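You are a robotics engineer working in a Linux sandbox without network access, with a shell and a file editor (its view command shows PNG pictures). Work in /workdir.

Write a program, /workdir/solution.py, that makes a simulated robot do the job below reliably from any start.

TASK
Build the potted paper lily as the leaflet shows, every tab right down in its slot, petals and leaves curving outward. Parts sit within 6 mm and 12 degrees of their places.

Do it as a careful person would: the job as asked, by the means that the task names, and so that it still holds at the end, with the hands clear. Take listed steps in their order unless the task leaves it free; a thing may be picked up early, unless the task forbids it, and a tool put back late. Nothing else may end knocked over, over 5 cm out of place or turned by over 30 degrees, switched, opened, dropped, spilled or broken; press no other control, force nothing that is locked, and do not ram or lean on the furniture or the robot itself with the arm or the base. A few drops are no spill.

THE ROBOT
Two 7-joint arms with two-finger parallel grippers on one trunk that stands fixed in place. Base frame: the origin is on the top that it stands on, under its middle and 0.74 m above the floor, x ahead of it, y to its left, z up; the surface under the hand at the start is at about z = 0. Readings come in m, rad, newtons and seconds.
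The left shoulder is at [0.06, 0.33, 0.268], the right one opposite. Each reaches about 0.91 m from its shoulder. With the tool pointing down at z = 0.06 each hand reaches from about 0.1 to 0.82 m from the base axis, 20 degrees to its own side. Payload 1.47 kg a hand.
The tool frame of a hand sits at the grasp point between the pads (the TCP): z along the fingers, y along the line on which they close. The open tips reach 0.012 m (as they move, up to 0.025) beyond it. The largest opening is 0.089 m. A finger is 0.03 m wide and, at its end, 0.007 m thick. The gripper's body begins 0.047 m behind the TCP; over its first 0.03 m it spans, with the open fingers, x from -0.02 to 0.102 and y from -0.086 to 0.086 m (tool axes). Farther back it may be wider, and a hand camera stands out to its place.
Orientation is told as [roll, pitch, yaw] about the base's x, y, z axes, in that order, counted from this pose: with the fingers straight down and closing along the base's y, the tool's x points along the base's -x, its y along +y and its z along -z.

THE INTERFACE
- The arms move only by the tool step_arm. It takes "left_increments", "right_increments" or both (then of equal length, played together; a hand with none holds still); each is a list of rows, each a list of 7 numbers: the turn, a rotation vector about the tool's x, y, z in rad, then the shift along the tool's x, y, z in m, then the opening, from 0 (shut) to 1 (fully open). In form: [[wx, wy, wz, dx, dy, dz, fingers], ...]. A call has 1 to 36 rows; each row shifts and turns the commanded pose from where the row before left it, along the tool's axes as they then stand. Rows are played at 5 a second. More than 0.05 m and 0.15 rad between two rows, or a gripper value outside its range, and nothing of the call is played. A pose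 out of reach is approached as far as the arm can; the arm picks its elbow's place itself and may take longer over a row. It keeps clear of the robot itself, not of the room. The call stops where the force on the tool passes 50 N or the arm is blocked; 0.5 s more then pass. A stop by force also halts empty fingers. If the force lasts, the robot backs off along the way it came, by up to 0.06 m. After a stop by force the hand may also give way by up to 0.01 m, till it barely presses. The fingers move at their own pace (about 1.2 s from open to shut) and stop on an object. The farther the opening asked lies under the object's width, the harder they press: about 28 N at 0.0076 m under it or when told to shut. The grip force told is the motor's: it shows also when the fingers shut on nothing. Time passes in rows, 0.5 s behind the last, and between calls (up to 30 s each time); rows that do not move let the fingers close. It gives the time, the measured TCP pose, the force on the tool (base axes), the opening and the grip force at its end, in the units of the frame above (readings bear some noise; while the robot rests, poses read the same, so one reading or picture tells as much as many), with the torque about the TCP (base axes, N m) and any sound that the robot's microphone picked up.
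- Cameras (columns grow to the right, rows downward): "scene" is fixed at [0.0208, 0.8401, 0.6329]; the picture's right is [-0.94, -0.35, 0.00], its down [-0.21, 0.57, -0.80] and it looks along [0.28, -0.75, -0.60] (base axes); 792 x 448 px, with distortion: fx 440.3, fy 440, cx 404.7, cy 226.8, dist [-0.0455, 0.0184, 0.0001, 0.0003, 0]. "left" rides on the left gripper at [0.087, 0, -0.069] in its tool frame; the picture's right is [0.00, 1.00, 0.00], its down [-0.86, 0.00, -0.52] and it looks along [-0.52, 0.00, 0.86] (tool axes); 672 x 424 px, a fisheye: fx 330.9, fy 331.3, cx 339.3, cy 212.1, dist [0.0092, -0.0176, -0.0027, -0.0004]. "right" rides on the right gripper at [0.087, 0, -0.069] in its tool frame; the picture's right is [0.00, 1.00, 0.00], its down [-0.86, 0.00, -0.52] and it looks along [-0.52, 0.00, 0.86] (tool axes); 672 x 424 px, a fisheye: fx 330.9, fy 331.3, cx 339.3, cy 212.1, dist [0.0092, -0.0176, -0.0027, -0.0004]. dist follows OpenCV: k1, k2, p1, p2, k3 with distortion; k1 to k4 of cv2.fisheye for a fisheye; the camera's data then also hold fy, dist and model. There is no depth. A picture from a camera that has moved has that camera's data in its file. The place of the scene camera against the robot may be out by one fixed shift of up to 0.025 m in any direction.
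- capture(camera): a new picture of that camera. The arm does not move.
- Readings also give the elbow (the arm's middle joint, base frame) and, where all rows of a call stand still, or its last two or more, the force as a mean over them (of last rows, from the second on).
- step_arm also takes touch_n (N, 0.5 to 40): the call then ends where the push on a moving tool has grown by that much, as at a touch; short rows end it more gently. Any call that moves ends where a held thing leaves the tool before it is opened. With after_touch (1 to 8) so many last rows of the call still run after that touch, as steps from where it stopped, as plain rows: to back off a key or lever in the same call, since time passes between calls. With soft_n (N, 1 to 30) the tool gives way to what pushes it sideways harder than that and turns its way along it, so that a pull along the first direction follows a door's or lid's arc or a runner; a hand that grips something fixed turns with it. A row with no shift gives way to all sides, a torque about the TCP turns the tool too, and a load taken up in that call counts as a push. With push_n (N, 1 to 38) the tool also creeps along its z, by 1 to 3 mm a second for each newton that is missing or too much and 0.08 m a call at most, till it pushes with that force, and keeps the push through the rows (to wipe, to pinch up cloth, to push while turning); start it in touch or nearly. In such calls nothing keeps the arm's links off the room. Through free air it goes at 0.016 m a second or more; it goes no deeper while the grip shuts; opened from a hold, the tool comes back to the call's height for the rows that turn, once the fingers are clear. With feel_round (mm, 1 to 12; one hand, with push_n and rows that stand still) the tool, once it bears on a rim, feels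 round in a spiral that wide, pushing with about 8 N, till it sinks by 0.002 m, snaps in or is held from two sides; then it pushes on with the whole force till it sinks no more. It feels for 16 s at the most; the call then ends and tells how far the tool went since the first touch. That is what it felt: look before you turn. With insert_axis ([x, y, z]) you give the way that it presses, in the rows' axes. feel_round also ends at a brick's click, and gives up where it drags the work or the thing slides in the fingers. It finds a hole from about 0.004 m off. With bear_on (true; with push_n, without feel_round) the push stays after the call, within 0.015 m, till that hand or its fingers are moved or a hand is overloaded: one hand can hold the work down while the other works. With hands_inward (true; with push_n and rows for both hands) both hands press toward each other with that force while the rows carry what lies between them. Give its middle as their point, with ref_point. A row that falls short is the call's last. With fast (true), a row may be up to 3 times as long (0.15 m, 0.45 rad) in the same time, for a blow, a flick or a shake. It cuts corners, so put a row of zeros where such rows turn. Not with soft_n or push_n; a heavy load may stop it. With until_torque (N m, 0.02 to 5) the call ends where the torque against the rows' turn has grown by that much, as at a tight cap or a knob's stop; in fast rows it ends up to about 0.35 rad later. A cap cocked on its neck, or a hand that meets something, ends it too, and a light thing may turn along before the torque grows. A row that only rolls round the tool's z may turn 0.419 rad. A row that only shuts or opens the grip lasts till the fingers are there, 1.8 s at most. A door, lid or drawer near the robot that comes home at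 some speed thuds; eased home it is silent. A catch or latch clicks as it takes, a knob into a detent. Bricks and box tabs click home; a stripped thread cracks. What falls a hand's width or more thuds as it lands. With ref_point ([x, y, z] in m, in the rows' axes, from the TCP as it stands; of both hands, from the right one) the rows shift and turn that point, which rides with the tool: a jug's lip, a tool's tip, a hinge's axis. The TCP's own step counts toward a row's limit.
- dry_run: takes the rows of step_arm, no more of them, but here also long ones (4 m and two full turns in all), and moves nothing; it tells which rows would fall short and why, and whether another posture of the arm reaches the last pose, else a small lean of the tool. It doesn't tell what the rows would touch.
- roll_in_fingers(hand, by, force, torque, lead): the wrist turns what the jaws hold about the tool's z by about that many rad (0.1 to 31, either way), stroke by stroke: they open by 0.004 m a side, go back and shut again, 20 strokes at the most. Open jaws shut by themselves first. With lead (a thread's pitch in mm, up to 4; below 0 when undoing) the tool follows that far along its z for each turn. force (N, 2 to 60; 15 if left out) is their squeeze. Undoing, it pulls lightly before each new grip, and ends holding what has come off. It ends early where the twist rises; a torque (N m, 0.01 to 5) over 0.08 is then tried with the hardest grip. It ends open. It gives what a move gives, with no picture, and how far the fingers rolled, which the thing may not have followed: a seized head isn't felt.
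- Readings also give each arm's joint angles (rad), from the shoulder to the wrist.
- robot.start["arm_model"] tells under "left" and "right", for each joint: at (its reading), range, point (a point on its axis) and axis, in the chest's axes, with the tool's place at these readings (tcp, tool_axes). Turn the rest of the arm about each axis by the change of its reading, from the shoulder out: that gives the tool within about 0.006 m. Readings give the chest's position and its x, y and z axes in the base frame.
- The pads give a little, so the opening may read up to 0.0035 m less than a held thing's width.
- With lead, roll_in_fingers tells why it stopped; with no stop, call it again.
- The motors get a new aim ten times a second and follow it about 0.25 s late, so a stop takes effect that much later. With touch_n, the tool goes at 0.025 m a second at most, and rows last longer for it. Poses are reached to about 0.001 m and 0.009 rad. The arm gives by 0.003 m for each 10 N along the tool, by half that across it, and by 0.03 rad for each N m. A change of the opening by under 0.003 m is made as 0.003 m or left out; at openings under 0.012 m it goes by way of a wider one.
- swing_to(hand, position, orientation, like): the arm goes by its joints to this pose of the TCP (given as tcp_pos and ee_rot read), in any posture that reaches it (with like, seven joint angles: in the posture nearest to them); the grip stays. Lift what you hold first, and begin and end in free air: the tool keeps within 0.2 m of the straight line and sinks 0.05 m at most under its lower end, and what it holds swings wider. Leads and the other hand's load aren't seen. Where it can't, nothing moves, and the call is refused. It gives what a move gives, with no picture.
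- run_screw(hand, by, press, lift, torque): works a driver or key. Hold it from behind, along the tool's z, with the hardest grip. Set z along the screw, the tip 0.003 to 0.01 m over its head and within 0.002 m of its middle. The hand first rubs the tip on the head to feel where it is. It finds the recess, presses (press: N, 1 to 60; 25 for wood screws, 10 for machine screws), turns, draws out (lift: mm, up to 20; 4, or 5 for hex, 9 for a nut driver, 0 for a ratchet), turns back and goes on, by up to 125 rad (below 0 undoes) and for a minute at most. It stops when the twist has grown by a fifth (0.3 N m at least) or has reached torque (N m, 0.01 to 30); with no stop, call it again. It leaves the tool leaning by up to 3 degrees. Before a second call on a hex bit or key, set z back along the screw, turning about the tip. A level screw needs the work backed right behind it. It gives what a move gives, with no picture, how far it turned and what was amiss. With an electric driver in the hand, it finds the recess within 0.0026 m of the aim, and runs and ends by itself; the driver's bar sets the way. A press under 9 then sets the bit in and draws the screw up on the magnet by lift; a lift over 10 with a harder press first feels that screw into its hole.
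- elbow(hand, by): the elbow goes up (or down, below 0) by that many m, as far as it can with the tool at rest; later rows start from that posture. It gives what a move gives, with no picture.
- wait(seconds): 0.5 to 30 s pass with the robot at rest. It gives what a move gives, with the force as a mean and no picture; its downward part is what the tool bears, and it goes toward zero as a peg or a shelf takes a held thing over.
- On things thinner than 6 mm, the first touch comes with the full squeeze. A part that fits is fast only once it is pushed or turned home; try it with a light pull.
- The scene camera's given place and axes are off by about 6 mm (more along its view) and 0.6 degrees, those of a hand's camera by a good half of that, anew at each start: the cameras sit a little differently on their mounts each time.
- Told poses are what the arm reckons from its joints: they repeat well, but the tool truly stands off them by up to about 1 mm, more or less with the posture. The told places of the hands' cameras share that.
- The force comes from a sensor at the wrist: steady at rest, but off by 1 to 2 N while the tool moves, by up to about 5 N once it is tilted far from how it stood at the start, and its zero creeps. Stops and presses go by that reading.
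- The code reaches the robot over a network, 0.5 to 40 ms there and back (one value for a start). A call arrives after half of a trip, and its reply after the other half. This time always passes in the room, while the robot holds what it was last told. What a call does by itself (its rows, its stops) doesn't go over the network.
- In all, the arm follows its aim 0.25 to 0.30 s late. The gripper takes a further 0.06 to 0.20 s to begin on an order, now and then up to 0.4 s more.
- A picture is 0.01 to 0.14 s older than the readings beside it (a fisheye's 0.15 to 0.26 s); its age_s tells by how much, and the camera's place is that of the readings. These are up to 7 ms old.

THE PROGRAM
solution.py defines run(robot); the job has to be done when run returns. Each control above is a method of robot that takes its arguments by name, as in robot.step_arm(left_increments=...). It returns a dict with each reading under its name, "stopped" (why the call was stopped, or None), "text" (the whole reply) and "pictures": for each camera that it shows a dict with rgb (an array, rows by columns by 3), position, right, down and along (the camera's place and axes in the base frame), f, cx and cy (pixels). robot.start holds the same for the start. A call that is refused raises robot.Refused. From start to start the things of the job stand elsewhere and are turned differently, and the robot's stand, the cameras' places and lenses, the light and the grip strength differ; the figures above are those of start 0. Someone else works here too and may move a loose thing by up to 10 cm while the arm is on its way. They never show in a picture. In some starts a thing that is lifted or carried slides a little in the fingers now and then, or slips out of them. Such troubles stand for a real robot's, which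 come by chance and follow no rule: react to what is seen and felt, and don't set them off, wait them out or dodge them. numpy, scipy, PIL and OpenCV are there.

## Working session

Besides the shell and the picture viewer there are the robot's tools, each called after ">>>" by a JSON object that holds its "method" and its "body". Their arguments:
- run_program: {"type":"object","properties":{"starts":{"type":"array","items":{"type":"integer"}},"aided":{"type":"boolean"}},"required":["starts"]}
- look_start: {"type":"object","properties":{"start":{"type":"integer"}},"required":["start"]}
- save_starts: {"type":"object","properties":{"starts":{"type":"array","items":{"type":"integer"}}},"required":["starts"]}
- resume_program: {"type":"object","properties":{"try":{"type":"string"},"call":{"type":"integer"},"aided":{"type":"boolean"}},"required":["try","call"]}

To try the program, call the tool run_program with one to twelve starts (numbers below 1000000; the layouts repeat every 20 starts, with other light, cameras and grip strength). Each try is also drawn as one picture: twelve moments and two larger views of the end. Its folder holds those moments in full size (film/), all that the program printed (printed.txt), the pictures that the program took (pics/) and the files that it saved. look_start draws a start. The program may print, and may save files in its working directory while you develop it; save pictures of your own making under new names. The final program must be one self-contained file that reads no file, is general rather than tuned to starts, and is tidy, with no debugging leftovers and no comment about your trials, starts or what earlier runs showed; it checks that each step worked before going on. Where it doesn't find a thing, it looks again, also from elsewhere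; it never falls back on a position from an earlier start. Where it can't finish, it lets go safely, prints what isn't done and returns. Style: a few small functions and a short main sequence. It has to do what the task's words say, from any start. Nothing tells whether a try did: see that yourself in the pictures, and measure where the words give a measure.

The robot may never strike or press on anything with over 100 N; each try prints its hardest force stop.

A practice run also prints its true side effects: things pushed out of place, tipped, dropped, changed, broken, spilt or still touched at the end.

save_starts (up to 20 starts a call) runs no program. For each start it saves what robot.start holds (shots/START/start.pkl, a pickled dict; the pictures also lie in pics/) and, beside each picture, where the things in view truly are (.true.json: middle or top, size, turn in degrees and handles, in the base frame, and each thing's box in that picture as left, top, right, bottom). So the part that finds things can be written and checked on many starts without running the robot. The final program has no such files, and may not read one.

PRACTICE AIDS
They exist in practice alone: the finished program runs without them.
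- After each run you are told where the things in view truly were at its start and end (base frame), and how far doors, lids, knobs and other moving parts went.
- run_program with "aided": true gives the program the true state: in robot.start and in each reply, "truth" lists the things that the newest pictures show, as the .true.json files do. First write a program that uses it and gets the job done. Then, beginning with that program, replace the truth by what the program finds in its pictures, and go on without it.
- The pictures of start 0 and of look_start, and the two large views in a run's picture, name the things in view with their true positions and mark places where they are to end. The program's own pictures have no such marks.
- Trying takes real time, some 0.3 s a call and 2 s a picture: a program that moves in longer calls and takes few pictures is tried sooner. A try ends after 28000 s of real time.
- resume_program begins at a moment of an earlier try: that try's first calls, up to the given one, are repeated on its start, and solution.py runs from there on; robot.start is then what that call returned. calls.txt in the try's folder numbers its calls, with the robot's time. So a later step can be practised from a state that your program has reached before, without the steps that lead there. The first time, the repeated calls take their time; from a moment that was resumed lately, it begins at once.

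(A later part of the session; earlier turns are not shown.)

```bash
cd /workdir; cat src/00_head.py src/30_arm.py src/40_motion.py
```

```text
"""Builds the potted paper lily of the leaflet: leaf spray, stamen bunch, then twice three petals.

Parts are found by fitting their outlines in the hand cameras' pictures. Poses are 4 x 4 matrices
in the base frame. A part's own frame has its origin at the shoulder above its tab, z up the stem
and x toward the side to which it curves.
"""
import contextlib
import functools
import itertools
from dataclasses import dataclass, field

import cv2
import numpy as np
from scipy.interpolate import CubicSpline
from scipy.optimize import least_squares, linear_sum_assignment
from scipy.spatial import cKDTree
from scipy.spatial.distance import cdist
from scipy.spatial.transform import Rotation

MM = 0.001
HANDS = ("left", "right")
OTHER = {"left": "right", "right": "left"}
inv = np.linalg.inv
rng = np.random.default_rng(0)


class Setback(Exception):
    """A step did not work, and may be tried anew."""


class Refusal(Setback):
    """The robot did not make a move, or not as it was asked to."""


# ---------------------------------------------------------------- poses

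def pose(place=(0, 0, 0), axes=np.eye(3)):
    result = np.eye(4)
    result[:3, :3], result[:3, 3] = axes, place
    return result


def shift(x=0.0, y=0.0, z=0.0):
    return pose((x, y, z))


def turn(axis, degrees):
    return pose(axes=Rotation.from_euler(axis, degrees, degrees=True).as_matrix())


def twist(six):
    """The pose, or poses, given by a shift and a rotation vector."""
    six = np.asarray(six, float)
    result = np.tile(np.eye(4), six.shape[:-1] + (1, 1))
    result[..., :3, :3], result[..., :3, 3] = Rotation.from_rotvec(six[..., 3:]).as_matrix(), six[..., :3]
    return result


def untwist(frame):
    return np.r_[frame[:3, 3], Rotation.from_matrix(frame[:3, :3]).as_rotvec()]


def apply(frame, points):
    return np.asarray(points) @ frame[:3, :3].T + frame[:3, 3]


def unit(vector):
    return np.asarray(vector) / np.linalg.norm(vector, axis=-1, keepdims=True)


def ramp(value, zero, one):
    return np.clip((value - zero) / (one - zero), 0, 1)


def gap(a, b):
    """The distance and the angle in degrees between two poses."""
    six = untwist(inv(a) @ b)
    return np.linalg.norm(six[:3]), np.degrees(np.linalg.norm(six[3:]))


def heading(frame):
    return np.degrees(np.arctan2(frame[1, 0], frame[0, 0]))


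DOWN = turn("y", 180)
CAMERA = shift(0.087, 0, -0.069) @ turn("y", -31.1) @ turn("z", 90)


# ---------------------------------------------------------------- the robot's body

def beads(a, b, count, radius):
    return np.c_[np.linspace(a, b, count), np.full(count, radius)]


@functools.cache
def hand_spheres(width):
    """Spheres (x, y, z, radius) that cover a gripper and its camera, in the tool frame."""
    y, z = width / 2, finger_tip(width)
    finger = [beads((-0.0115, y + 0.0035, z - back), (0.0115, y + 0.0035, z - back), 5, 0.0036)
              for back in (0.0035, 0.009, 0.015)]
    finger += [beads((-0.015, y + side, z), (0.015, y + side, z), 3, 0) for side in (0, 0.007)]
    finger += [beads((-0.010, y + 0.006, z - back), (0.010, y + 0.006, z - back), 3, 0.006)
               for back in (0.023, 0.033)]
    finger += [beads((x, y + 0.011, z - 0.046), (x, y + 0.030, z - 0.063), 3, 0.009) for x in (-0.008, 0.008)]
    finger += [beads((0, y + 0.032, z - 0.065), (0, 0.04, -0.091), 4, 0.013)]
    finger = np.vstack(finger)
    body = [beads((0, -0.034, -0.068), (0, 0.034, -0.068), 5, 0.023),
            beads((0, -0.022, -0.092), (0, 0.022, -0.092), 3, 0.032),
            beads((0, 0, -0.12), (0, 0, -0.18), 3, 0.046),
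            beads((-0.032, 0, -0.09), (-0.035, 0, -0.115), 2, 0.023),
            beads((0.04, 0, -0.115), (0.075, 0, -0.093), 3, 0.013),
            beads((0.092, 0, -0.078), (0.092, 0, -0.078), 1, 0.022)]
    return np.vstack([finger, finger * [1, -1, 1, 1]] + body)


def carried(frames, spheres):
    """The points or spheres as each of these frames carries them."""
    centres = spheres[:, :3] @ frames[..., :3, :3].swapaxes(-1, -2) + frames[..., None, :3, 3]
    return np.concatenate([centres, np.broadcast_to(spheres, centres.shape[:-1] + spheres.shape[1:])[..., 3:]], -1)


def sphere_gap(many, others):
    """For each set of spheres, its least distance to the others."""
    flat = many.reshape(-1, 4)
    gaps = (cdist(flat[:, :3], others[:, :3]) - others[:, 3]).min(1) - flat[:, 3]
    return gaps.reshape(many.shape[:-1]).min(-1)


POLE = np.vstack([beads((0, 0, 0.02), (0, 0, 0.07), 2, 0.05), beads((0.03, 0, 0.1), (-0.1, 0, 0.1), 5, 0.04),
                  beads((-0.03, 0, 0.12), (-0.17, 0, 0.75), 16, 0.045), [(-0.15, 0, 0.85, 0.09)]])

SPARE = np.array([0.3, 0.2, 0.3, 0.1, 0.3, 0.2, 0.3])
STRAIGHT_ELBOW = 0.5


class Chain:
    """The kinematics of one arm; postures come in arrays of shape (n, 7)."""

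    def __init__(self, start, hand):
        model = start["arm_model"][hand]
        chest = pose(start["chest position"], np.array(start["chest axes"]).T)
        self.zero = np.array(model["at"])
        self.low, self.high = np.array(model["range"]).T
        self.low[3] = STRAIGHT_ELBOW
        self.points = apply(chest, model["point"])
        self.axes = unit(np.array(model["axis"]) @ chest[:3, :3].T)
        tool_axes = Rotation.from_matrix(np.array(model["tool_axes"]).T).as_matrix()
        self.tool = chest @ pose(model["tcp"], tool_axes)
        p, a = self.points, self.axes * np.sign(self.axes[0, 2])
        self.column = np.vstack([[*p[0, :2], 0, 0.068], beads(p[0] * [1, 1, 0.12], p[0] * [1, 1, 0.75], 8, 0.053)])
        shoulder, elbow, bend = p[1] + 0.07 * a[1], p[3] - 0.07 * a[3], p[4] - 0.255 * a[4]
        upper = [beads(p[1] - 0.015 * a[1], p[2] - 0.04 * a[2], 5, 0.056), beads(shoulder, shoulder + 0.115 * a[2], 3, 0.058)]
        fore = [beads(p[3] + 0.015 * a[3], p[3] - 0.015 * a[3], 2, 0.054), beads(elbow, bend - 0.07 * a[3], 3, 0.06),
                beads(bend, bend + 0.11 * a[4], 3, 0.052)]
        neck = beads(p[5] - 0.04 * a[5] - 0.1 * a[4], p[5] - 0.07 * a[5], 3, 0.048)
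        wrist = [beads(p[5] - 0.025 * a[5], p[5] + 0.02 * a[5], 2, 0.048),
                 beads(*apply(self.tool, [(0, 0, -0.21), (0, 0, -0.26)]), 2, 0.046)]
        self.links = {1: np.vstack(upper), 3: np.vstack(fore), 4: neck, 5: np.vstack(wrist)}

    def motions(self, q):
        """How each link has moved from where the model tells it."""
        spins = Rotation.from_rotvec(((q - self.zero)[..., None] * self.axes).reshape(-1, 3)).as_matrix()
        steps = np.tile(np.eye(4), (len(q), 7, 1, 1))
        steps[..., :3, :3] = spins.reshape(-1, 7, 3, 3)
        steps[..., :3, 3] = self.points - (steps[..., :3, :3] @ self.points[..., None])[..., 0]
        for joint in range(1, 7):
            steps[:, joint] = steps[:, joint - 1] @ steps[:, joint]
        return steps

    def tool_pose(self, q):
        return self.motions(np.atleast_2d(q))[:, 6] @ self.tool

    def spheres(self, q):
        motions = self.motions(q)
        return np.concatenate([carried(motions[:, joint], spheres) for joint, spheres in self.links.items()], 1)

    def strain(self, q):
        """How awkward postures are (a leaning elbow, a flipped wrist, joints near their ends), and the slope of that."""
        over = q - np.clip(q, self.low + 2 * SPARE, self.high - 2 * SPARE)
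        weights = np.array([0.15, 0.15, 0.5, 0, 0.05, 0, 0])
        folded = 5 * np.maximum(q[..., 3] - 2.5, 0) ** 2 + 3 * ramp(q[..., 5], 0.5, 0.1)
        return (weights * q ** 2 + 12 * over ** 2).sum(-1) + folded, weights * q + 12 * over

    def solve(self, targets, q, relax=0.25, rounds=45):
        """Postures, sought from q on, that put the tool at the targets, and which of them do."""
        q = np.array(q, float)
        for count in range(rounds):
            motions = self.motions(q)
            tool = motions[:, 6] @ self.tool
            miss = np.c_[targets[:, :3, 3] - tool[:, :3, 3],
                         0.3 * Rotation.from_matrix(targets[:, :3, :3] @ tool[:, :3, :3].swapaxes(1, 2)).as_rotvec()]
            axes = (motions[..., :3, :3] @ self.axes[..., None])[..., 0]
            points = (motions[..., :3, :3] @ self.points[..., None])[..., 0] + motions[..., :3, 3]
            slopes = np.concatenate([np.cross(axes, tool[:, None, :3, 3] - points), 0.3 * axes], 2)
            ease = -np.clip(relax * self.strain(q)[1], -0.2, 0.2) * (count < rounds - 6)
            wanted = miss - np.einsum("nji,nj->ni", slopes, ease)
            damping = (0.05 * (miss ** 2).sum(1) + 1e-5)[:, None, None] * np.eye(6)
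            step = ease + (slopes @ np.linalg.solve(slopes.swapaxes(1, 2) @ slopes + damping, wanted[..., None]))[..., 0]
            q += step / np.maximum(1, np.abs(step).max(1, keepdims=True) / 0.6)
            q = (q + np.pi) % (2 * np.pi) - np.pi
        return q, np.linalg.norm(miss, axis=1) < 0.3 * MM


# ---------------------------------------------------------------- moving among things

def box(centre, half):
    return shift(*centre), np.array(half)


BOARD = [box((0.045, 0, 0), (0.15, 0.37, 0.008)),
         *(box((-0.055, y, 0), (0.015, 0.095, 0.024)) for y in (0.23, -0.23)),
         *(box((0.095, y, 0), (0.02, 0.02, 0.024)) for y in (0.17, -0.15))]
OUT_OF_BOUNDS = [(shift(0.222, -0.02) @ turn("y", 24) @ shift(0.15, 0, 0.145), np.array([0.15, 0.3, 0.15])),
                 box((0.92, 0, 0), (0.5, 2, 2)), box((0, -1.195, 0), (2, 0.5, 2))]
POT = Shape([rod((9, 56, 56, 71), (42, 53, 56, 56), ORANGE, sides=24), rod((71, 95, 104, 121), (8, 8, 26, 26), GREEN)])


@dataclass(eq=False)
class Part:
    kind: Kind
    frame: np.ndarray
    seat: Seat = None
    lost: bool = False
    snags: list = field(default_factory=list)

    @property
    def middle(self):
        return apply(self.frame, self.kind.shape.middle)


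class Room:
    """What is known of the table: the board, the pot, the parts, and the space to stay out of.

    While the parts are not known, all that is lower than the floor is taken to be in the way.
    """

    def __init__(self):
        self.site = self.board = self.pot = None
        self.parts = []
        self.floor = 0.1

    def distance(self, points, ignore=None):
        """How far points are from everything but one part."""
        flat = x, y, z = np.vstack([*points.reshape(-1, 3).T])
        if self.board is None:
            return np.min([z - 0.16, np.maximum(z - 0.27, 0.52 - x), 0.68 - x, 0.5 + y], 0).reshape(points.shape[:-1])
        boxes = [(inv(base @ frame), half) for base, things in ((self.board, BOARD), (self.site, OUT_OF_BOUNDS))
                 for frame, half in things]
        beyond = [np.abs(into[:3, :3] @ flat + into[:3, 3:]) - half[:, None] for into, half in boxes]
        radial = np.hypot(x - self.pot[0, 3], y - self.pot[1, 3])
        beyond += [np.array([radial - radius, np.abs(z - height) - half])
                   for radius, height, half in ((0.056, 0, 0.071), (0.009, 0.09, 0.02), (0.026, 0.108, 0.013))]
        gaps = np.min([z, *(np.linalg.norm(np.maximum(b, 0), axis=0) + np.minimum(b.max(0), 0) for b in beyond)], 0)
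        for part in self.parts:
            near = np.linalg.norm(flat - part.middle[:, None], axis=0) < np.minimum(gaps, 0.09) + 0.065
            if part is not ignore and near.any():
                gaps[near] = np.minimum(gaps[near], part.kind.shape.tree.query(apply(inv(part.frame), flat.T[near]))[0])
        return gaps.reshape(points.shape[:-1])

    def clearance(self, spheres, ignore=None):
        gaps = np.minimum(self.distance(spheres[..., :3], ignore), spheres[..., 2] - self.floor)
        return (gaps - spheres[..., 3]).min(-1)


REACH = np.array([0.5, 0.5, 0.35, 0.4, 0.25, 0.3, 0.12])
ELBOW_BACK, ARM_BERTH = -0.125, 0.014


@dataclass
class Plan:
    """The posture from which an arm follows one of the lines offered to it."""
    cost: float
    index: int
    posture: np.ndarray
    line: np.ndarray


class Arm:
    """One arm with its gripper, its camera and the part that it holds."""

    def __init__(self, robot, readings, room, hand):
        self.robot, self.readings, self.room, self.hand = robot, readings, room, hand
        self.chain = Chain(robot.start, hand)
        self.side = 1 if hand == "left" else -1
        self.aim, self.opening, self.rest = self.tool, self.width, self.posture
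        self.mount, self.refused, self.trail = np.eye(4), np.zeros((0, 7)), []
        self.other = self.load = self.hold = self.grip = None

    def read(self, name):
        return np.array(self.readings[f"{self.hand}_{name}"])

    @property
    def width(self):
        return float(self.read("width"))

    @property
    def posture(self):
        return self.read("joint angles")

    @property
    def tool(self):
        return pose(self.read("tcp_pos"), Rotation.from_euler("xyz", self.read("ee_rot")).as_matrix()) @ DOWN

    def call(self, control, **arguments):
        try:
            reply = getattr(self.robot, control)(**arguments)
        except self.robot.Refused as refusal:
            raise Refusal(f"{control} was refused: {refusal}") from refusal
        self.readings.update(reply)
        if self.load:
            self.load.frame = self.tool @ self.hold
        if reply.get("stopped"):
            self.aim = self.tool
            raise Setback(f"the {self.hand} arm {reply['stopped']}")
        if "short by" in reply.get("text", ""):
            self.aim = self.tool
            raise Refusal(f"the {self.hand} arm fell short")
        return reply

    def hand_shape(self, width=None, kind=None, hold=None):
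        """Spheres over the hand and over a part in it, in the tool frame; by default as they are now."""
        if width is None:
            width = max(self.opening, self.width)
            kind, hold = self.load and self.load.kind, self.hold
        cloud = apply(hold, kind.shape.cloud[::5]) if kind else np.zeros((0, 3))
        return np.vstack([hand_spheres(width), np.c_[cloud, np.full(len(cloud), MM)]])

    def body(self, posture, hand=None):
        posture = posture[None]
        hand = carried(self.chain.tool_pose(posture), self.hand_shape() if hand is None else hand)
        return np.vstack([self.chain.column, self.chain.spheres(posture)[0], hand[0]])

    def clearance(self, postures, hand, beside, ignore=None):
        """The least gaps in each posture: to the room, and to the robot's body with the spheres beside it."""
        beside = beside + (beside[:, 3:] > 0.04) * (0, 0, 0, ARM_BERTH)
        links, hand = self.chain.spheres(postures), carried(self.chain.tool_pose(postures), hand)
        outer = np.concatenate([links[:, 8:], hand], 1)
        folds = [np.linalg.norm(a[:, :, None, :3] - b[:, None, :, :3], axis=-1) - a[:, :, None, 3] - b[:, None, :, 3]
                 for a, b in ((outer[:, 8:], links[:, :8]), (hand[:, -1:], links[:, 8:19]))]
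        to_room = np.minimum(self.room.clearance(hand, ignore), self.room.clearance(links) - 0.012)
        to_body = np.min([sphere_gap(outer, np.vstack([POLE, beside, self.chain.column])),
                          sphere_gap(links[:, :8], np.vstack([POLE, beside])), links[:, 9, 0] - ELBOW_BACK,
                          *(fold.min((1, 2)) for fold in folds)], 0)
        return np.c_[to_room, to_body]

    def seeds(self, targets, count):
        """Postures from which to seek each target: the present one and others at random."""
        way = targets[:, :2, 3] - 0.2 * targets[:, :2, 2] - self.chain.points[0, :2]
        seeds = rng.normal((0, -0.2, 0, 1.8, 0, 1.1, 0), (0.3, 0.3, 0.4, 0.4, 1.2, 0.4, 1.7), (len(targets), count, 7))
        seeds[:, 1::4, 3:6] += (0.9, np.pi, -1.6)
        seeds[..., 0] -= np.arctan2(way[:, 1], way[:, 0])[:, None]
        seeds[:, 0] = self.posture
        return seeds.reshape(-1, 7)

    def plan(self, lines, hand=None, costs=0.0, ignore=None, beside=None, margin=MM):
        """The best way to follow one of these lines of tool poses, or None. Hands may differ from line to line."""
        lines = np.array(lines).reshape(len(lines), -1, 4, 4)
        hand = self.hand_shape() if hand is None else np.array(hand)
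        hands = np.broadcast_to(hand, (len(lines), *hand.shape[-2:]))
        beside = self.other.body(self.other.rest, hand_spheres(0.06)) if beside is None else beside
        spheres = np.array([carried(*pair) for pair in zip(lines, hands)])
        gaps = self.room.clearance(spheres, ignore)
        costs = costs + 0.003 / np.maximum(gaps.min(1), 1e-4)
        fit = np.flatnonzero((gaps.min(1) > margin) & (gaps[:, 0] > 5 * MM))
        fit = fit[np.argsort(costs[fit])]
        best = None
        for batch in np.array_split(fit, range(40, len(fit), 40))[:6] if len(fit) else []:
            if best and best.cost < costs[batch[0]] + 2.5:
                break
            count = max(8, 60 // len(batch))
            chosen = np.repeat(batch, count)
            q, good = self.chain.solve(lines[chosen, 0], self.seeds(lines[batch, 0], count))
            track = [q]
            for step in range(1, lines.shape[1]):
                q, reached = self.chain.solve(lines[chosen, step], q, 0, 6)
                good &= reached & (np.abs(q - track[-1]).max(1) < 0.5)
                track.append(q)
            track = np.stack(track, 1)
            good &= (np.minimum(track - self.chain.low, self.chain.high - track) > SPARE).all((1, 2))
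            total = costs[chosen] + self.chain.strain(track)[0].max(1) + 0.03 * ((track[:, 0] - self.posture) ** 2).sum(1)
            total += 8 * (cdist(track[:, 0], self.refused) < 0.5).sum(1)
            for k in np.flatnonzero(good)[np.argsort(total[good])][:60]:
                if best and best.cost < total[k]:
                    break
                gaps = self.clearance(track[k], hands[chosen[k]], beside, ignore).min(0)
                cost = total[k] + 8 * ramp(gaps[1], 0.03, 0)
                if (gaps > (margin, 3 * MM)).all() and (best is None or cost < best.cost):
                    best = Plan(cost, chosen[k], track[k, 0], lines[chosen[k]])
        return best

    def stray(self, posture):
        """A posture near this one, likely with the tool higher up, or one on the way to the arm's rest."""
        if rng.random() < 0.35:
            posture = posture + rng.random() * (self.rest - posture) + rng.normal(0, 0.3, 7)
        else:
            tool, size = self.chain.tool_pose(posture), rng.uniform(0.01, 0.1)
            target = shift(*rng.normal((0, 0, size), 0.7 * size)) @ tool @ shift(z=-0.4 * size)
            posture = self.chain.solve(target, posture[None], 0, 4)[0][0]
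        return np.clip(posture, self.chain.low + 0.08, self.chain.high - 0.08)

    def route(self, goal, detour):
        """Postures by way of which the arm gets to the goal in straight moves of its joints.

        Two trees of paths grow toward each other; the first one begins along the way by which the arm came.
        """
        hand, beside = self.hand_shape(), self.other.body(self.other.posture)
        ends = np.array([self.posture, goal])
        at_ends = self.clearance(ends, hand, beside, self.load)
        if at_ends[1, 1] < 0:
            raise Setback(f"the {self.other.hand} arm is in the way")

        def advance(a, b):
            """The last free posture on the way from a to b, or None. Near the ends, smaller gaps will do."""
            postures = np.linspace(a, b, int(np.linalg.norm((a - b) * REACH) / 0.012) + 3)[1:]
            wanted = (at_ends - 0.3 * np.abs(at_ends) - MM + 1.5 * margins[0] * cdist(postures, ends)[..., None]).min(1)
            free = (self.clearance(postures, hand, beside, self.load) > np.minimum(wanted, margins)).all(1)
            return b if free.all() else postures[free.argmin() // 2] if free[:2].all() else None

        def grow(tree, target):
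            """Extends the nearest path of a tree toward the target, and gives the new path or None."""
            path = min(tree, key=lambda path: np.linalg.norm((path[-1] - target) * REACH))
            reached = advance(path[-1], target)
            tree += [] if reached is None else [path + [reached]]
            return None if reached is None else tree[-1]

        for margins in np.array([(25, 40), (14, 22), (7, 11), (7, 2)]) * MM:
            if not detour and advance(ends[0], goal) is goal:
                return [goal]
            trees = [[[end]] for end in ends]
            for earlier in self.trail[:-5:-1]:
                grow(trees[0], earlier)
            for count in range(150):
                tree, opposite = trees[count % 2], trees[1 - count % 2]
                first = grow(tree, self.stray(tree[rng.integers(len(tree))][-1]))
                second = first and grow(opposite, first[-1])
                if second and second[-1] is first[-1]:
                    path = (first + second[-2::-1])[::-1 if count % 2 else 1]
                    way = [0]
                    while way[-1] < len(path) - 1:
                        way.append(next(k for k in range(len(path) - 1 - (len(way) == 1), way[-1], -1)
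                                        if k == way[-1] + 1 or advance(path[way[-1]], path[k]) is path[k]))
                    return [path[k] for k in way[1:]]
        raise Setback(f"the {self.hand} arm finds no free way")

    def swing(self, goal, target=None):
        """Goes to a posture through free air, in hops so short that the robot takes the way that was checked."""
        for detour in range(4):
            with contextlib.suppress(Refusal):
                for via in self.route(goal, detour):
                    count = int(np.abs((via - self.posture) * (1, 1, 1, 1, 0.7, 0.7, 0.35)).max() / 0.9) + 1
                    for posture in np.linspace(self.posture, via, count + 1)[1:]:
                        self.hop(posture, target if np.allclose(posture, goal) else None)
                return
        self.refused = np.vstack([self.refused, goal])
        raise Setback(f"the {self.hand} arm is refused every way")

    def hop(self, posture, target=None, halvings=2):
        """One straight move of the joints. If the robot refuses it, it is made in halves, and at last in rows."""
        target = self.chain.tool_pose(posture)[0] if target is None else target
        angles = Rotation.from_matrix((target @ inv(DOWN))[:3, :3]).as_euler("xyz")
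        try:
            self.call("swing_to", hand=self.hand, position=target[:3, 3].tolist(), orientation=angles.tolist(),
                      like=posture.tolist())
        except Refusal:
            if halvings:
                self.hop((self.posture + posture) / 2, None, halvings - 1)
                self.hop(posture, target, halvings - 1)
            else:
                self.slide(target, touch_n=10)
        self.aim = target
        self.trail.append(self.posture)
        if np.abs(posture - self.posture).max() > 0.5 or gap(self.tool, target)[0] > 0.01:
            self.aim = self.tool
            raise Refusal(f"the {self.hand} arm went astray")

    def go(self, plan):
        if plan is None:
            raise Setback(f"the {self.hand} arm cannot get there")
        self.swing(plan.posture, plan.line[0])

    def slide(self, target, pace=0.012, still=0, **guard):
        """Moves the tool in a straight line, by this much a row."""
        shifted, turned = target[:3, 3] - self.aim[:3, 3], untwist(inv(self.aim) @ target)[3:]
        count = int(np.clip(max(np.linalg.norm(shifted) / pace, np.linalg.norm(turned) / 0.08) + 1, 1, 32))
        axes = (self.aim @ twist(np.outer(np.arange(count) / count, np.r_[0, 0, 0, turned])))[:, :3, :3]
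        rows = [[*turned / count, *shifted @ a / count] for a in axes] + [[0] * 6] * still
        self.aim = target
        self.play(rows, **guard)

    def play(self, rows, **guard):
        rows = [[*map(float, row), float(min(1, self.opening / 0.089))] for row in rows]
        self.call("step_arm", **{f"{self.hand}_increments": rows}, **guard)

    def jaws(self, width):
        self.opening = width
        self.play([[0] * 6])

    def park(self):
        if np.abs(self.posture - self.rest).max() > 0.1:
            self.swing(self.rest)

    def snap(self):
        """A picture, with the robot's own body marked as hiding what lies behind it."""
        self.call("wait", seconds=0.5)
        view = View(self.call("capture", camera=self.hand)["pictures"][self.hand], self.mount)
        own = carried(self.tool, hand_spheres(self.width))[:-7]
        view.hide_spheres(np.vstack([own, self.chain.column, POLE[:10],
                                     self.other.body(self.other.posture, hand_spheres(self.other.width))]))
        return view

    def stereo(self):
        """A picture from here, and another from a little aside if there is room for that."""
        views, here = [self.snap()], self.aim
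        targets = here @ np.array([shift(0, 0.03, -0.012), shift(0, -0.03, -0.012), shift(-0.02, 0, -0.025), shift(z=-0.03)])
        postures, reached = self.chain.solve(targets, np.tile(self.posture, (len(targets), 1)), 0, 8)
        gaps = self.clearance(postures, self.hand_shape(), self.other.body(self.other.posture)).min(1)
        for target in targets[reached & (gaps > 0.012) & (np.abs(postures - self.posture).max(1) < 0.25)][:1]:
            with contextlib.suppress(Refusal):
                self.slide(target)
            views.append(self.snap())
            self.slide(here)
        return views


def sight(target, azimuth, elevation, distance, roll=0):
    """The tool pose from which the hand's camera looks at a point, the fingers above it if it is not rolled."""
    eye = shift(*target) @ turn("z", azimuth) @ turn("y", -elevation) @ shift(distance)
    return eye @ turn("y", -90) @ turn("z", roll - 90) @ inv(CAMERA)
```

```bash
cd /workdir; cat src/50_survey.py
```

```text
# ---------------------------------------------------------------- finding things

def look(arm, targets, azimuths, elevations, distance, rolls=(0, 60, -60, 120, -120, 180), beside=None):
    """A picture from the handiest of these viewpoints."""
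    poses = [sight(*way, distance, roll) for *way, roll in itertools.product(targets, azimuths, elevations, rolls)]
    arm.go(arm.plan(poses, beside=beside, margin=0.015))
    return arm.snap()


def take_turn(arm):
    arm.other.park()
    return arm


def first_sight(arms):
    """The pot's pose but for sixths of a turn, and the view that showed it."""
    for x, y in ((0.28, 0.2), (0.33, 0.12), (0.25, 0.32), (0.3, 0.03)):
        for arm in arms:
            with contextlib.suppress(Setback):
                view = look(arm, [(x, arm.side * y, 0)], [180], [90], 0.46, (0, 180), arm.other.body(arm.other.posture))
                head = spot_head(view, np.array([0.3, arm.side * y]), (0.22, 0.45))
                if head is not None:
                    return head, view
    raise Setback("the pot is not to be seen")


def fit_board(views, guess):
    """The board's pose, by its wooden racks and the rim of its mat."""
    square = np.stack(np.meshgrid(np.linspace(-1, 1, 5), np.linspace(-1, 1, 21), 1), -1).reshape(-1, 3)
    wood = np.vstack([apply(frame, square * half * (0.9, 0.95, 1)) for frame, half in BOARD[1:]])
    rim, (frame, half) = square[np.abs(square[:, :2]).max(1) == 1], BOARD[0]
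    tests = [(wood, WOOD, 1), *((apply(frame, rim * (half + (out, out, 0))), MAT, -np.sign(out)) for out in (-0.006, 0.006))]
    for size in (0.05, 0.02, 0.006, 0.002):
        frames = guess @ twist(np.vstack([np.zeros(6), rng.normal(0, size, (400, 6)) * (1, 1, 0, 0, 0, 2)]))
        scores = 0
        for view, (points, colour, sign) in itertools.product(views, tests):
            pixels = view.project(carried(frames, points))
            scores += sign * (sample(cv2.GaussianBlur(view.maps[colour], (0, 0), 1 + 150 * size), pixels)
                              * view.within(pixels)).mean(1)
        guess = frames[scores.argmax()]
    return guess


def calibrate(arm, views, pot):
    """Finds how the camera sits on its mount from views of the holes in the head; gives the pot's pose."""
    sightings = []
    for view in views:
        head = spot_head(view, pot[:2, 3], (0.04, 0.04))
        if head is not None:
            head = head @ turn("z", 60 * round(heading(inv(head) @ pot) / 60))
            holes = [(seat, spot_hole(view, head @ seat.frame, seat.kind is STAMEN, 2.5 * MM)) for seat in SEATS[1:]]
            sightings += [(view, seat.frame[:3, 3], view.project(hole)) for seat, hole in holes if hole is not None]
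    if len({id(view) for view, _, _ in sightings}) < 3:
        raise Setback("the head of the pot is not seen well enough")

    def misses(x):
        for view in views:
            view.frame = view.told @ twist(x[:6])
        placed = pot @ twist([x[6], x[7], x[8], 0, 0, x[9]])
        return np.concatenate([view.project(apply(placed, point)) - pixel for view, point, pixel in sightings]
                              + [x / (0.004, 0.004, 0.004, 0.006, 0.006, 0.006, 1, 1, 0.0005, 10)])

    x = least_squares(misses, np.zeros(10), x_scale=MM).x
    misses(x)
    arm.mount = twist(x[:6])
    return pot @ twist([x[6], x[7], 0, 0, 0, x[9]])


def face_soil_slot(pot, views):
    """The pot's pose, turned by that sixth which points its x at the slot in the soil."""
    turns = [pot @ turn("z", angle) for angle in range(0, 360, 60)]
    votes = [sum(spot_hole(view, frame @ SEATS[0].frame, False, 2.5 * MM) is not None for view in views) for frame in turns]
    if max(votes) == 0:
        raise Setback("the slot in the soil is not to be seen")
    return turns[np.argmax(votes)]


def overview(arm, room, x=0.0):
    """Pictures from high over this arm's half of the table."""
    views = []
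    for offsets in ((0.42, 0.36, 0.3), (0.14, 0.18, 0.22)):
        for offset in offsets:
            with contextlib.suppress(Setback):
                target = (0.24 + x, room.board[1, 3] + arm.side * offset, 0)
                views.append(look(arm, [target], [180], [90], 0.42, (0, 180, 30, -30, 150, -150)))
                break
    return views


def find_rest(arm):
    """A posture in which the arm is as far out of the other's way as the room allows."""
    places = np.array(list(itertools.product((0.24, 0.33), np.arange(0.62, 0.25, -0.06), range(90, 271, 45))))
    poses = [shift(x, arm.side * y, 0.38) @ turn("z", angle) @ DOWN for x, y, angle in places]
    plan = arm.plan(poses, costs=places[:, :2] @ (5, -20), beside=arm.other.chain.column, margin=0.03)
    if plan is None:
        raise Setback(f"the {arm.hand} arm has no room to stand aside")
    return plan.posture


def get_bearings(arms, room):
    """Finds the pot and the board, calibrates both cameras on the pot, and gives the views taken."""
    room.pot, view = first_sight(arms)
    room.site = room.board = fit_board([view], shift(*room.pot[:3, 3]))
    for arm in arms:
        arm.rest = find_rest(arm)
    views, pots = [], []
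    for arm in arms:
        own, head = overview(take_turn(arm), room), room.pot[:3, 3] + (0, 0, HEAD_HEIGHT)
        for azimuth, distance in ((0, 0.15), (90, 0.2), (180, 0.15), (270, 0.2)):
            with contextlib.suppress(Setback):
                own.append(look(arm, [head], np.add(azimuth, (-25, 0, 25)), (55, 65), distance, (0, 20, -20)))
        pots.append(calibrate(arm, own, room.pot))
        views += own
    room.pot = face_soil_slot(pots[0] @ twist(untwist(inv(pots[0]) @ pots[1]) / 2), views)
    room.site = room.board = fit_board(views, room.board)
    return views


def follow_board(room, views):
    """If the board has been moved, takes the pot and the parts in it to have gone along."""
    board = fit_board(views, room.board)
    if np.greater(gap(board, room.board), (0.01, 2)).any():
        moved = board @ inv(room.board)
        room.board, room.pot = board, moved @ room.pot
        for part in room.parts:
            part.frame = moved @ part.frame if part.seat else part.frame


def hide_known(room, views, ignore=None):
    for view in views:
        view.hide_shape(POT, room.pot)
        for part in room.parts:
            if part is not ignore:
                view.hide_shape(part.kind.shape, part.frame)


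def merit(shares):
    """How well a shape fits the best two views; others may show it hidden by things not yet known."""
    return np.sort(shares)[-2:].mean() if len(shares) else 0


def best_fit(trials, least):
    """The pose from the first of these fits that is good, else from the best one; None if that is poor, too."""
    fits = []
    for trial in trials:
        frame, shares = trial()
        fits.append((merit(shares), frame))
        if merit(shares) > 0.88:
            break
    score, frame = max(fits, key=lambda fit: fit[0])
    return frame if score > least else None


def refit(room, part, views, buried=-1.0, least=0.52):
    """Sets a part's pose by pictures that should show it about where it is thought to be."""
    hide_known(room, views, part)
    search = functools.partial(recognise, part.kind.shape, views, part.middle, part.frame, buried)
    frame = best_fit([functools.partial(refine, part.kind.shape, part.frame, views, buried), search, search], least)
    part.lost = frame is None
    if part.lost:
        raise Setback(f"the {part.kind.name} is not where it should be")
    part.frame = frame


def nearest_views(views, place):
    return sorted((view for view in views if view.shows(place)), key=lambda view: np.linalg.norm(view.eye - place))[:4]


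def identify(room, kind, views, place):
    """The part that two or more views show near a place, resting on something; or None."""
    views = nearest_views(views, place)
    frame = best_fit([functools.partial(recognise, kind.shape, views, place)] * 3, 0.64) if len(views) > 1 else None
    if frame is None:
        return None
    gaps = room.distance(apply(frame, kind.shape.cloud))
    return Part(kind, frame) if gaps.min() < 0.012 and gaps[kind.shape.cloud[:, 2] > 0].min() > -0.01 else None


def still_there(part, views):
    """Tells if a part is where it was last seen, as far as these views show."""
    views = nearest_views(views, part.middle)
    frame, shares = refine(part.kind.shape, part.frame, views)
    fits = merit(shares) > 0.7 and np.less(gap(frame, part.frame), (6 * MM, 8)).all()
    return not part.lost and (fits or len(views) < 2)


def find_parts(room, views):
    """Adds the parts that these views show and that are not yet known; gives places that deserve a closer look."""
    hide_known(room, views)
    grid = apply(room.site, np.mgrid[-0.37:0.22:0.008, -0.7:0.68:0.008, 0.006:0.2:0.008].reshape(3, -1).T)
    grid = grid[(grid[:, 2] < 0.1) | (np.linalg.norm(grid[:, :2] - room.pot[:2, 3], axis=1) < 0.11)]
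    unclear = []
    for kind in (STAMEN, SPRAY, PETAL):
        failed = [np.full(3, np.inf)]
        while len(failed) < 8 and sum(part.kind is kind for part in room.parts) < sum(s.kind is kind for s in SEATS):
            place = next((p for p in clusters(views, kind.colour, grid) if cdist([p], failed).min() > 0.02), None)
            if place is None:
                unclear += failed[1:]
                break
            part = identify(room, kind, views, place)
            if part is None:
                failed.append(place)
                continue
            room.parts.append(part)
            for view in views:
                view.hide_shape(kind.shape, part.frame)
        else:
            unclear += failed[1:] * (len(failed) == 8)
    return unclear


def survey(arms, room, views=()):
    """Looks anew for the parts that are not in the pot, from ever more places while some are missing."""
    room.floor = 0.1
    views = list(views) or [view for arm in arms for view in overview(take_turn(arm), room, rng.uniform(-0.05, 0.05))]
    follow_board(room, views)
    room.parts = [part for part in room.parts if part.seat or still_there(part, views)]
    unclear = find_parts(room, views)
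    for x in (-0.1, 0.1):
        if len(room.parts) == len(SEATS):
            break
        for arm in arms:
            views += overview(take_turn(arm), room, x)
            for place in [place for place in unclear if place[1] * arm.side > 0][:3]:
                with contextlib.suppress(Setback):
                    views.append(look(arm, [place], range(0, 360, 60), (60, 75), 0.27))
        unclear = find_parts(room, views)
    room.floor = 0
```

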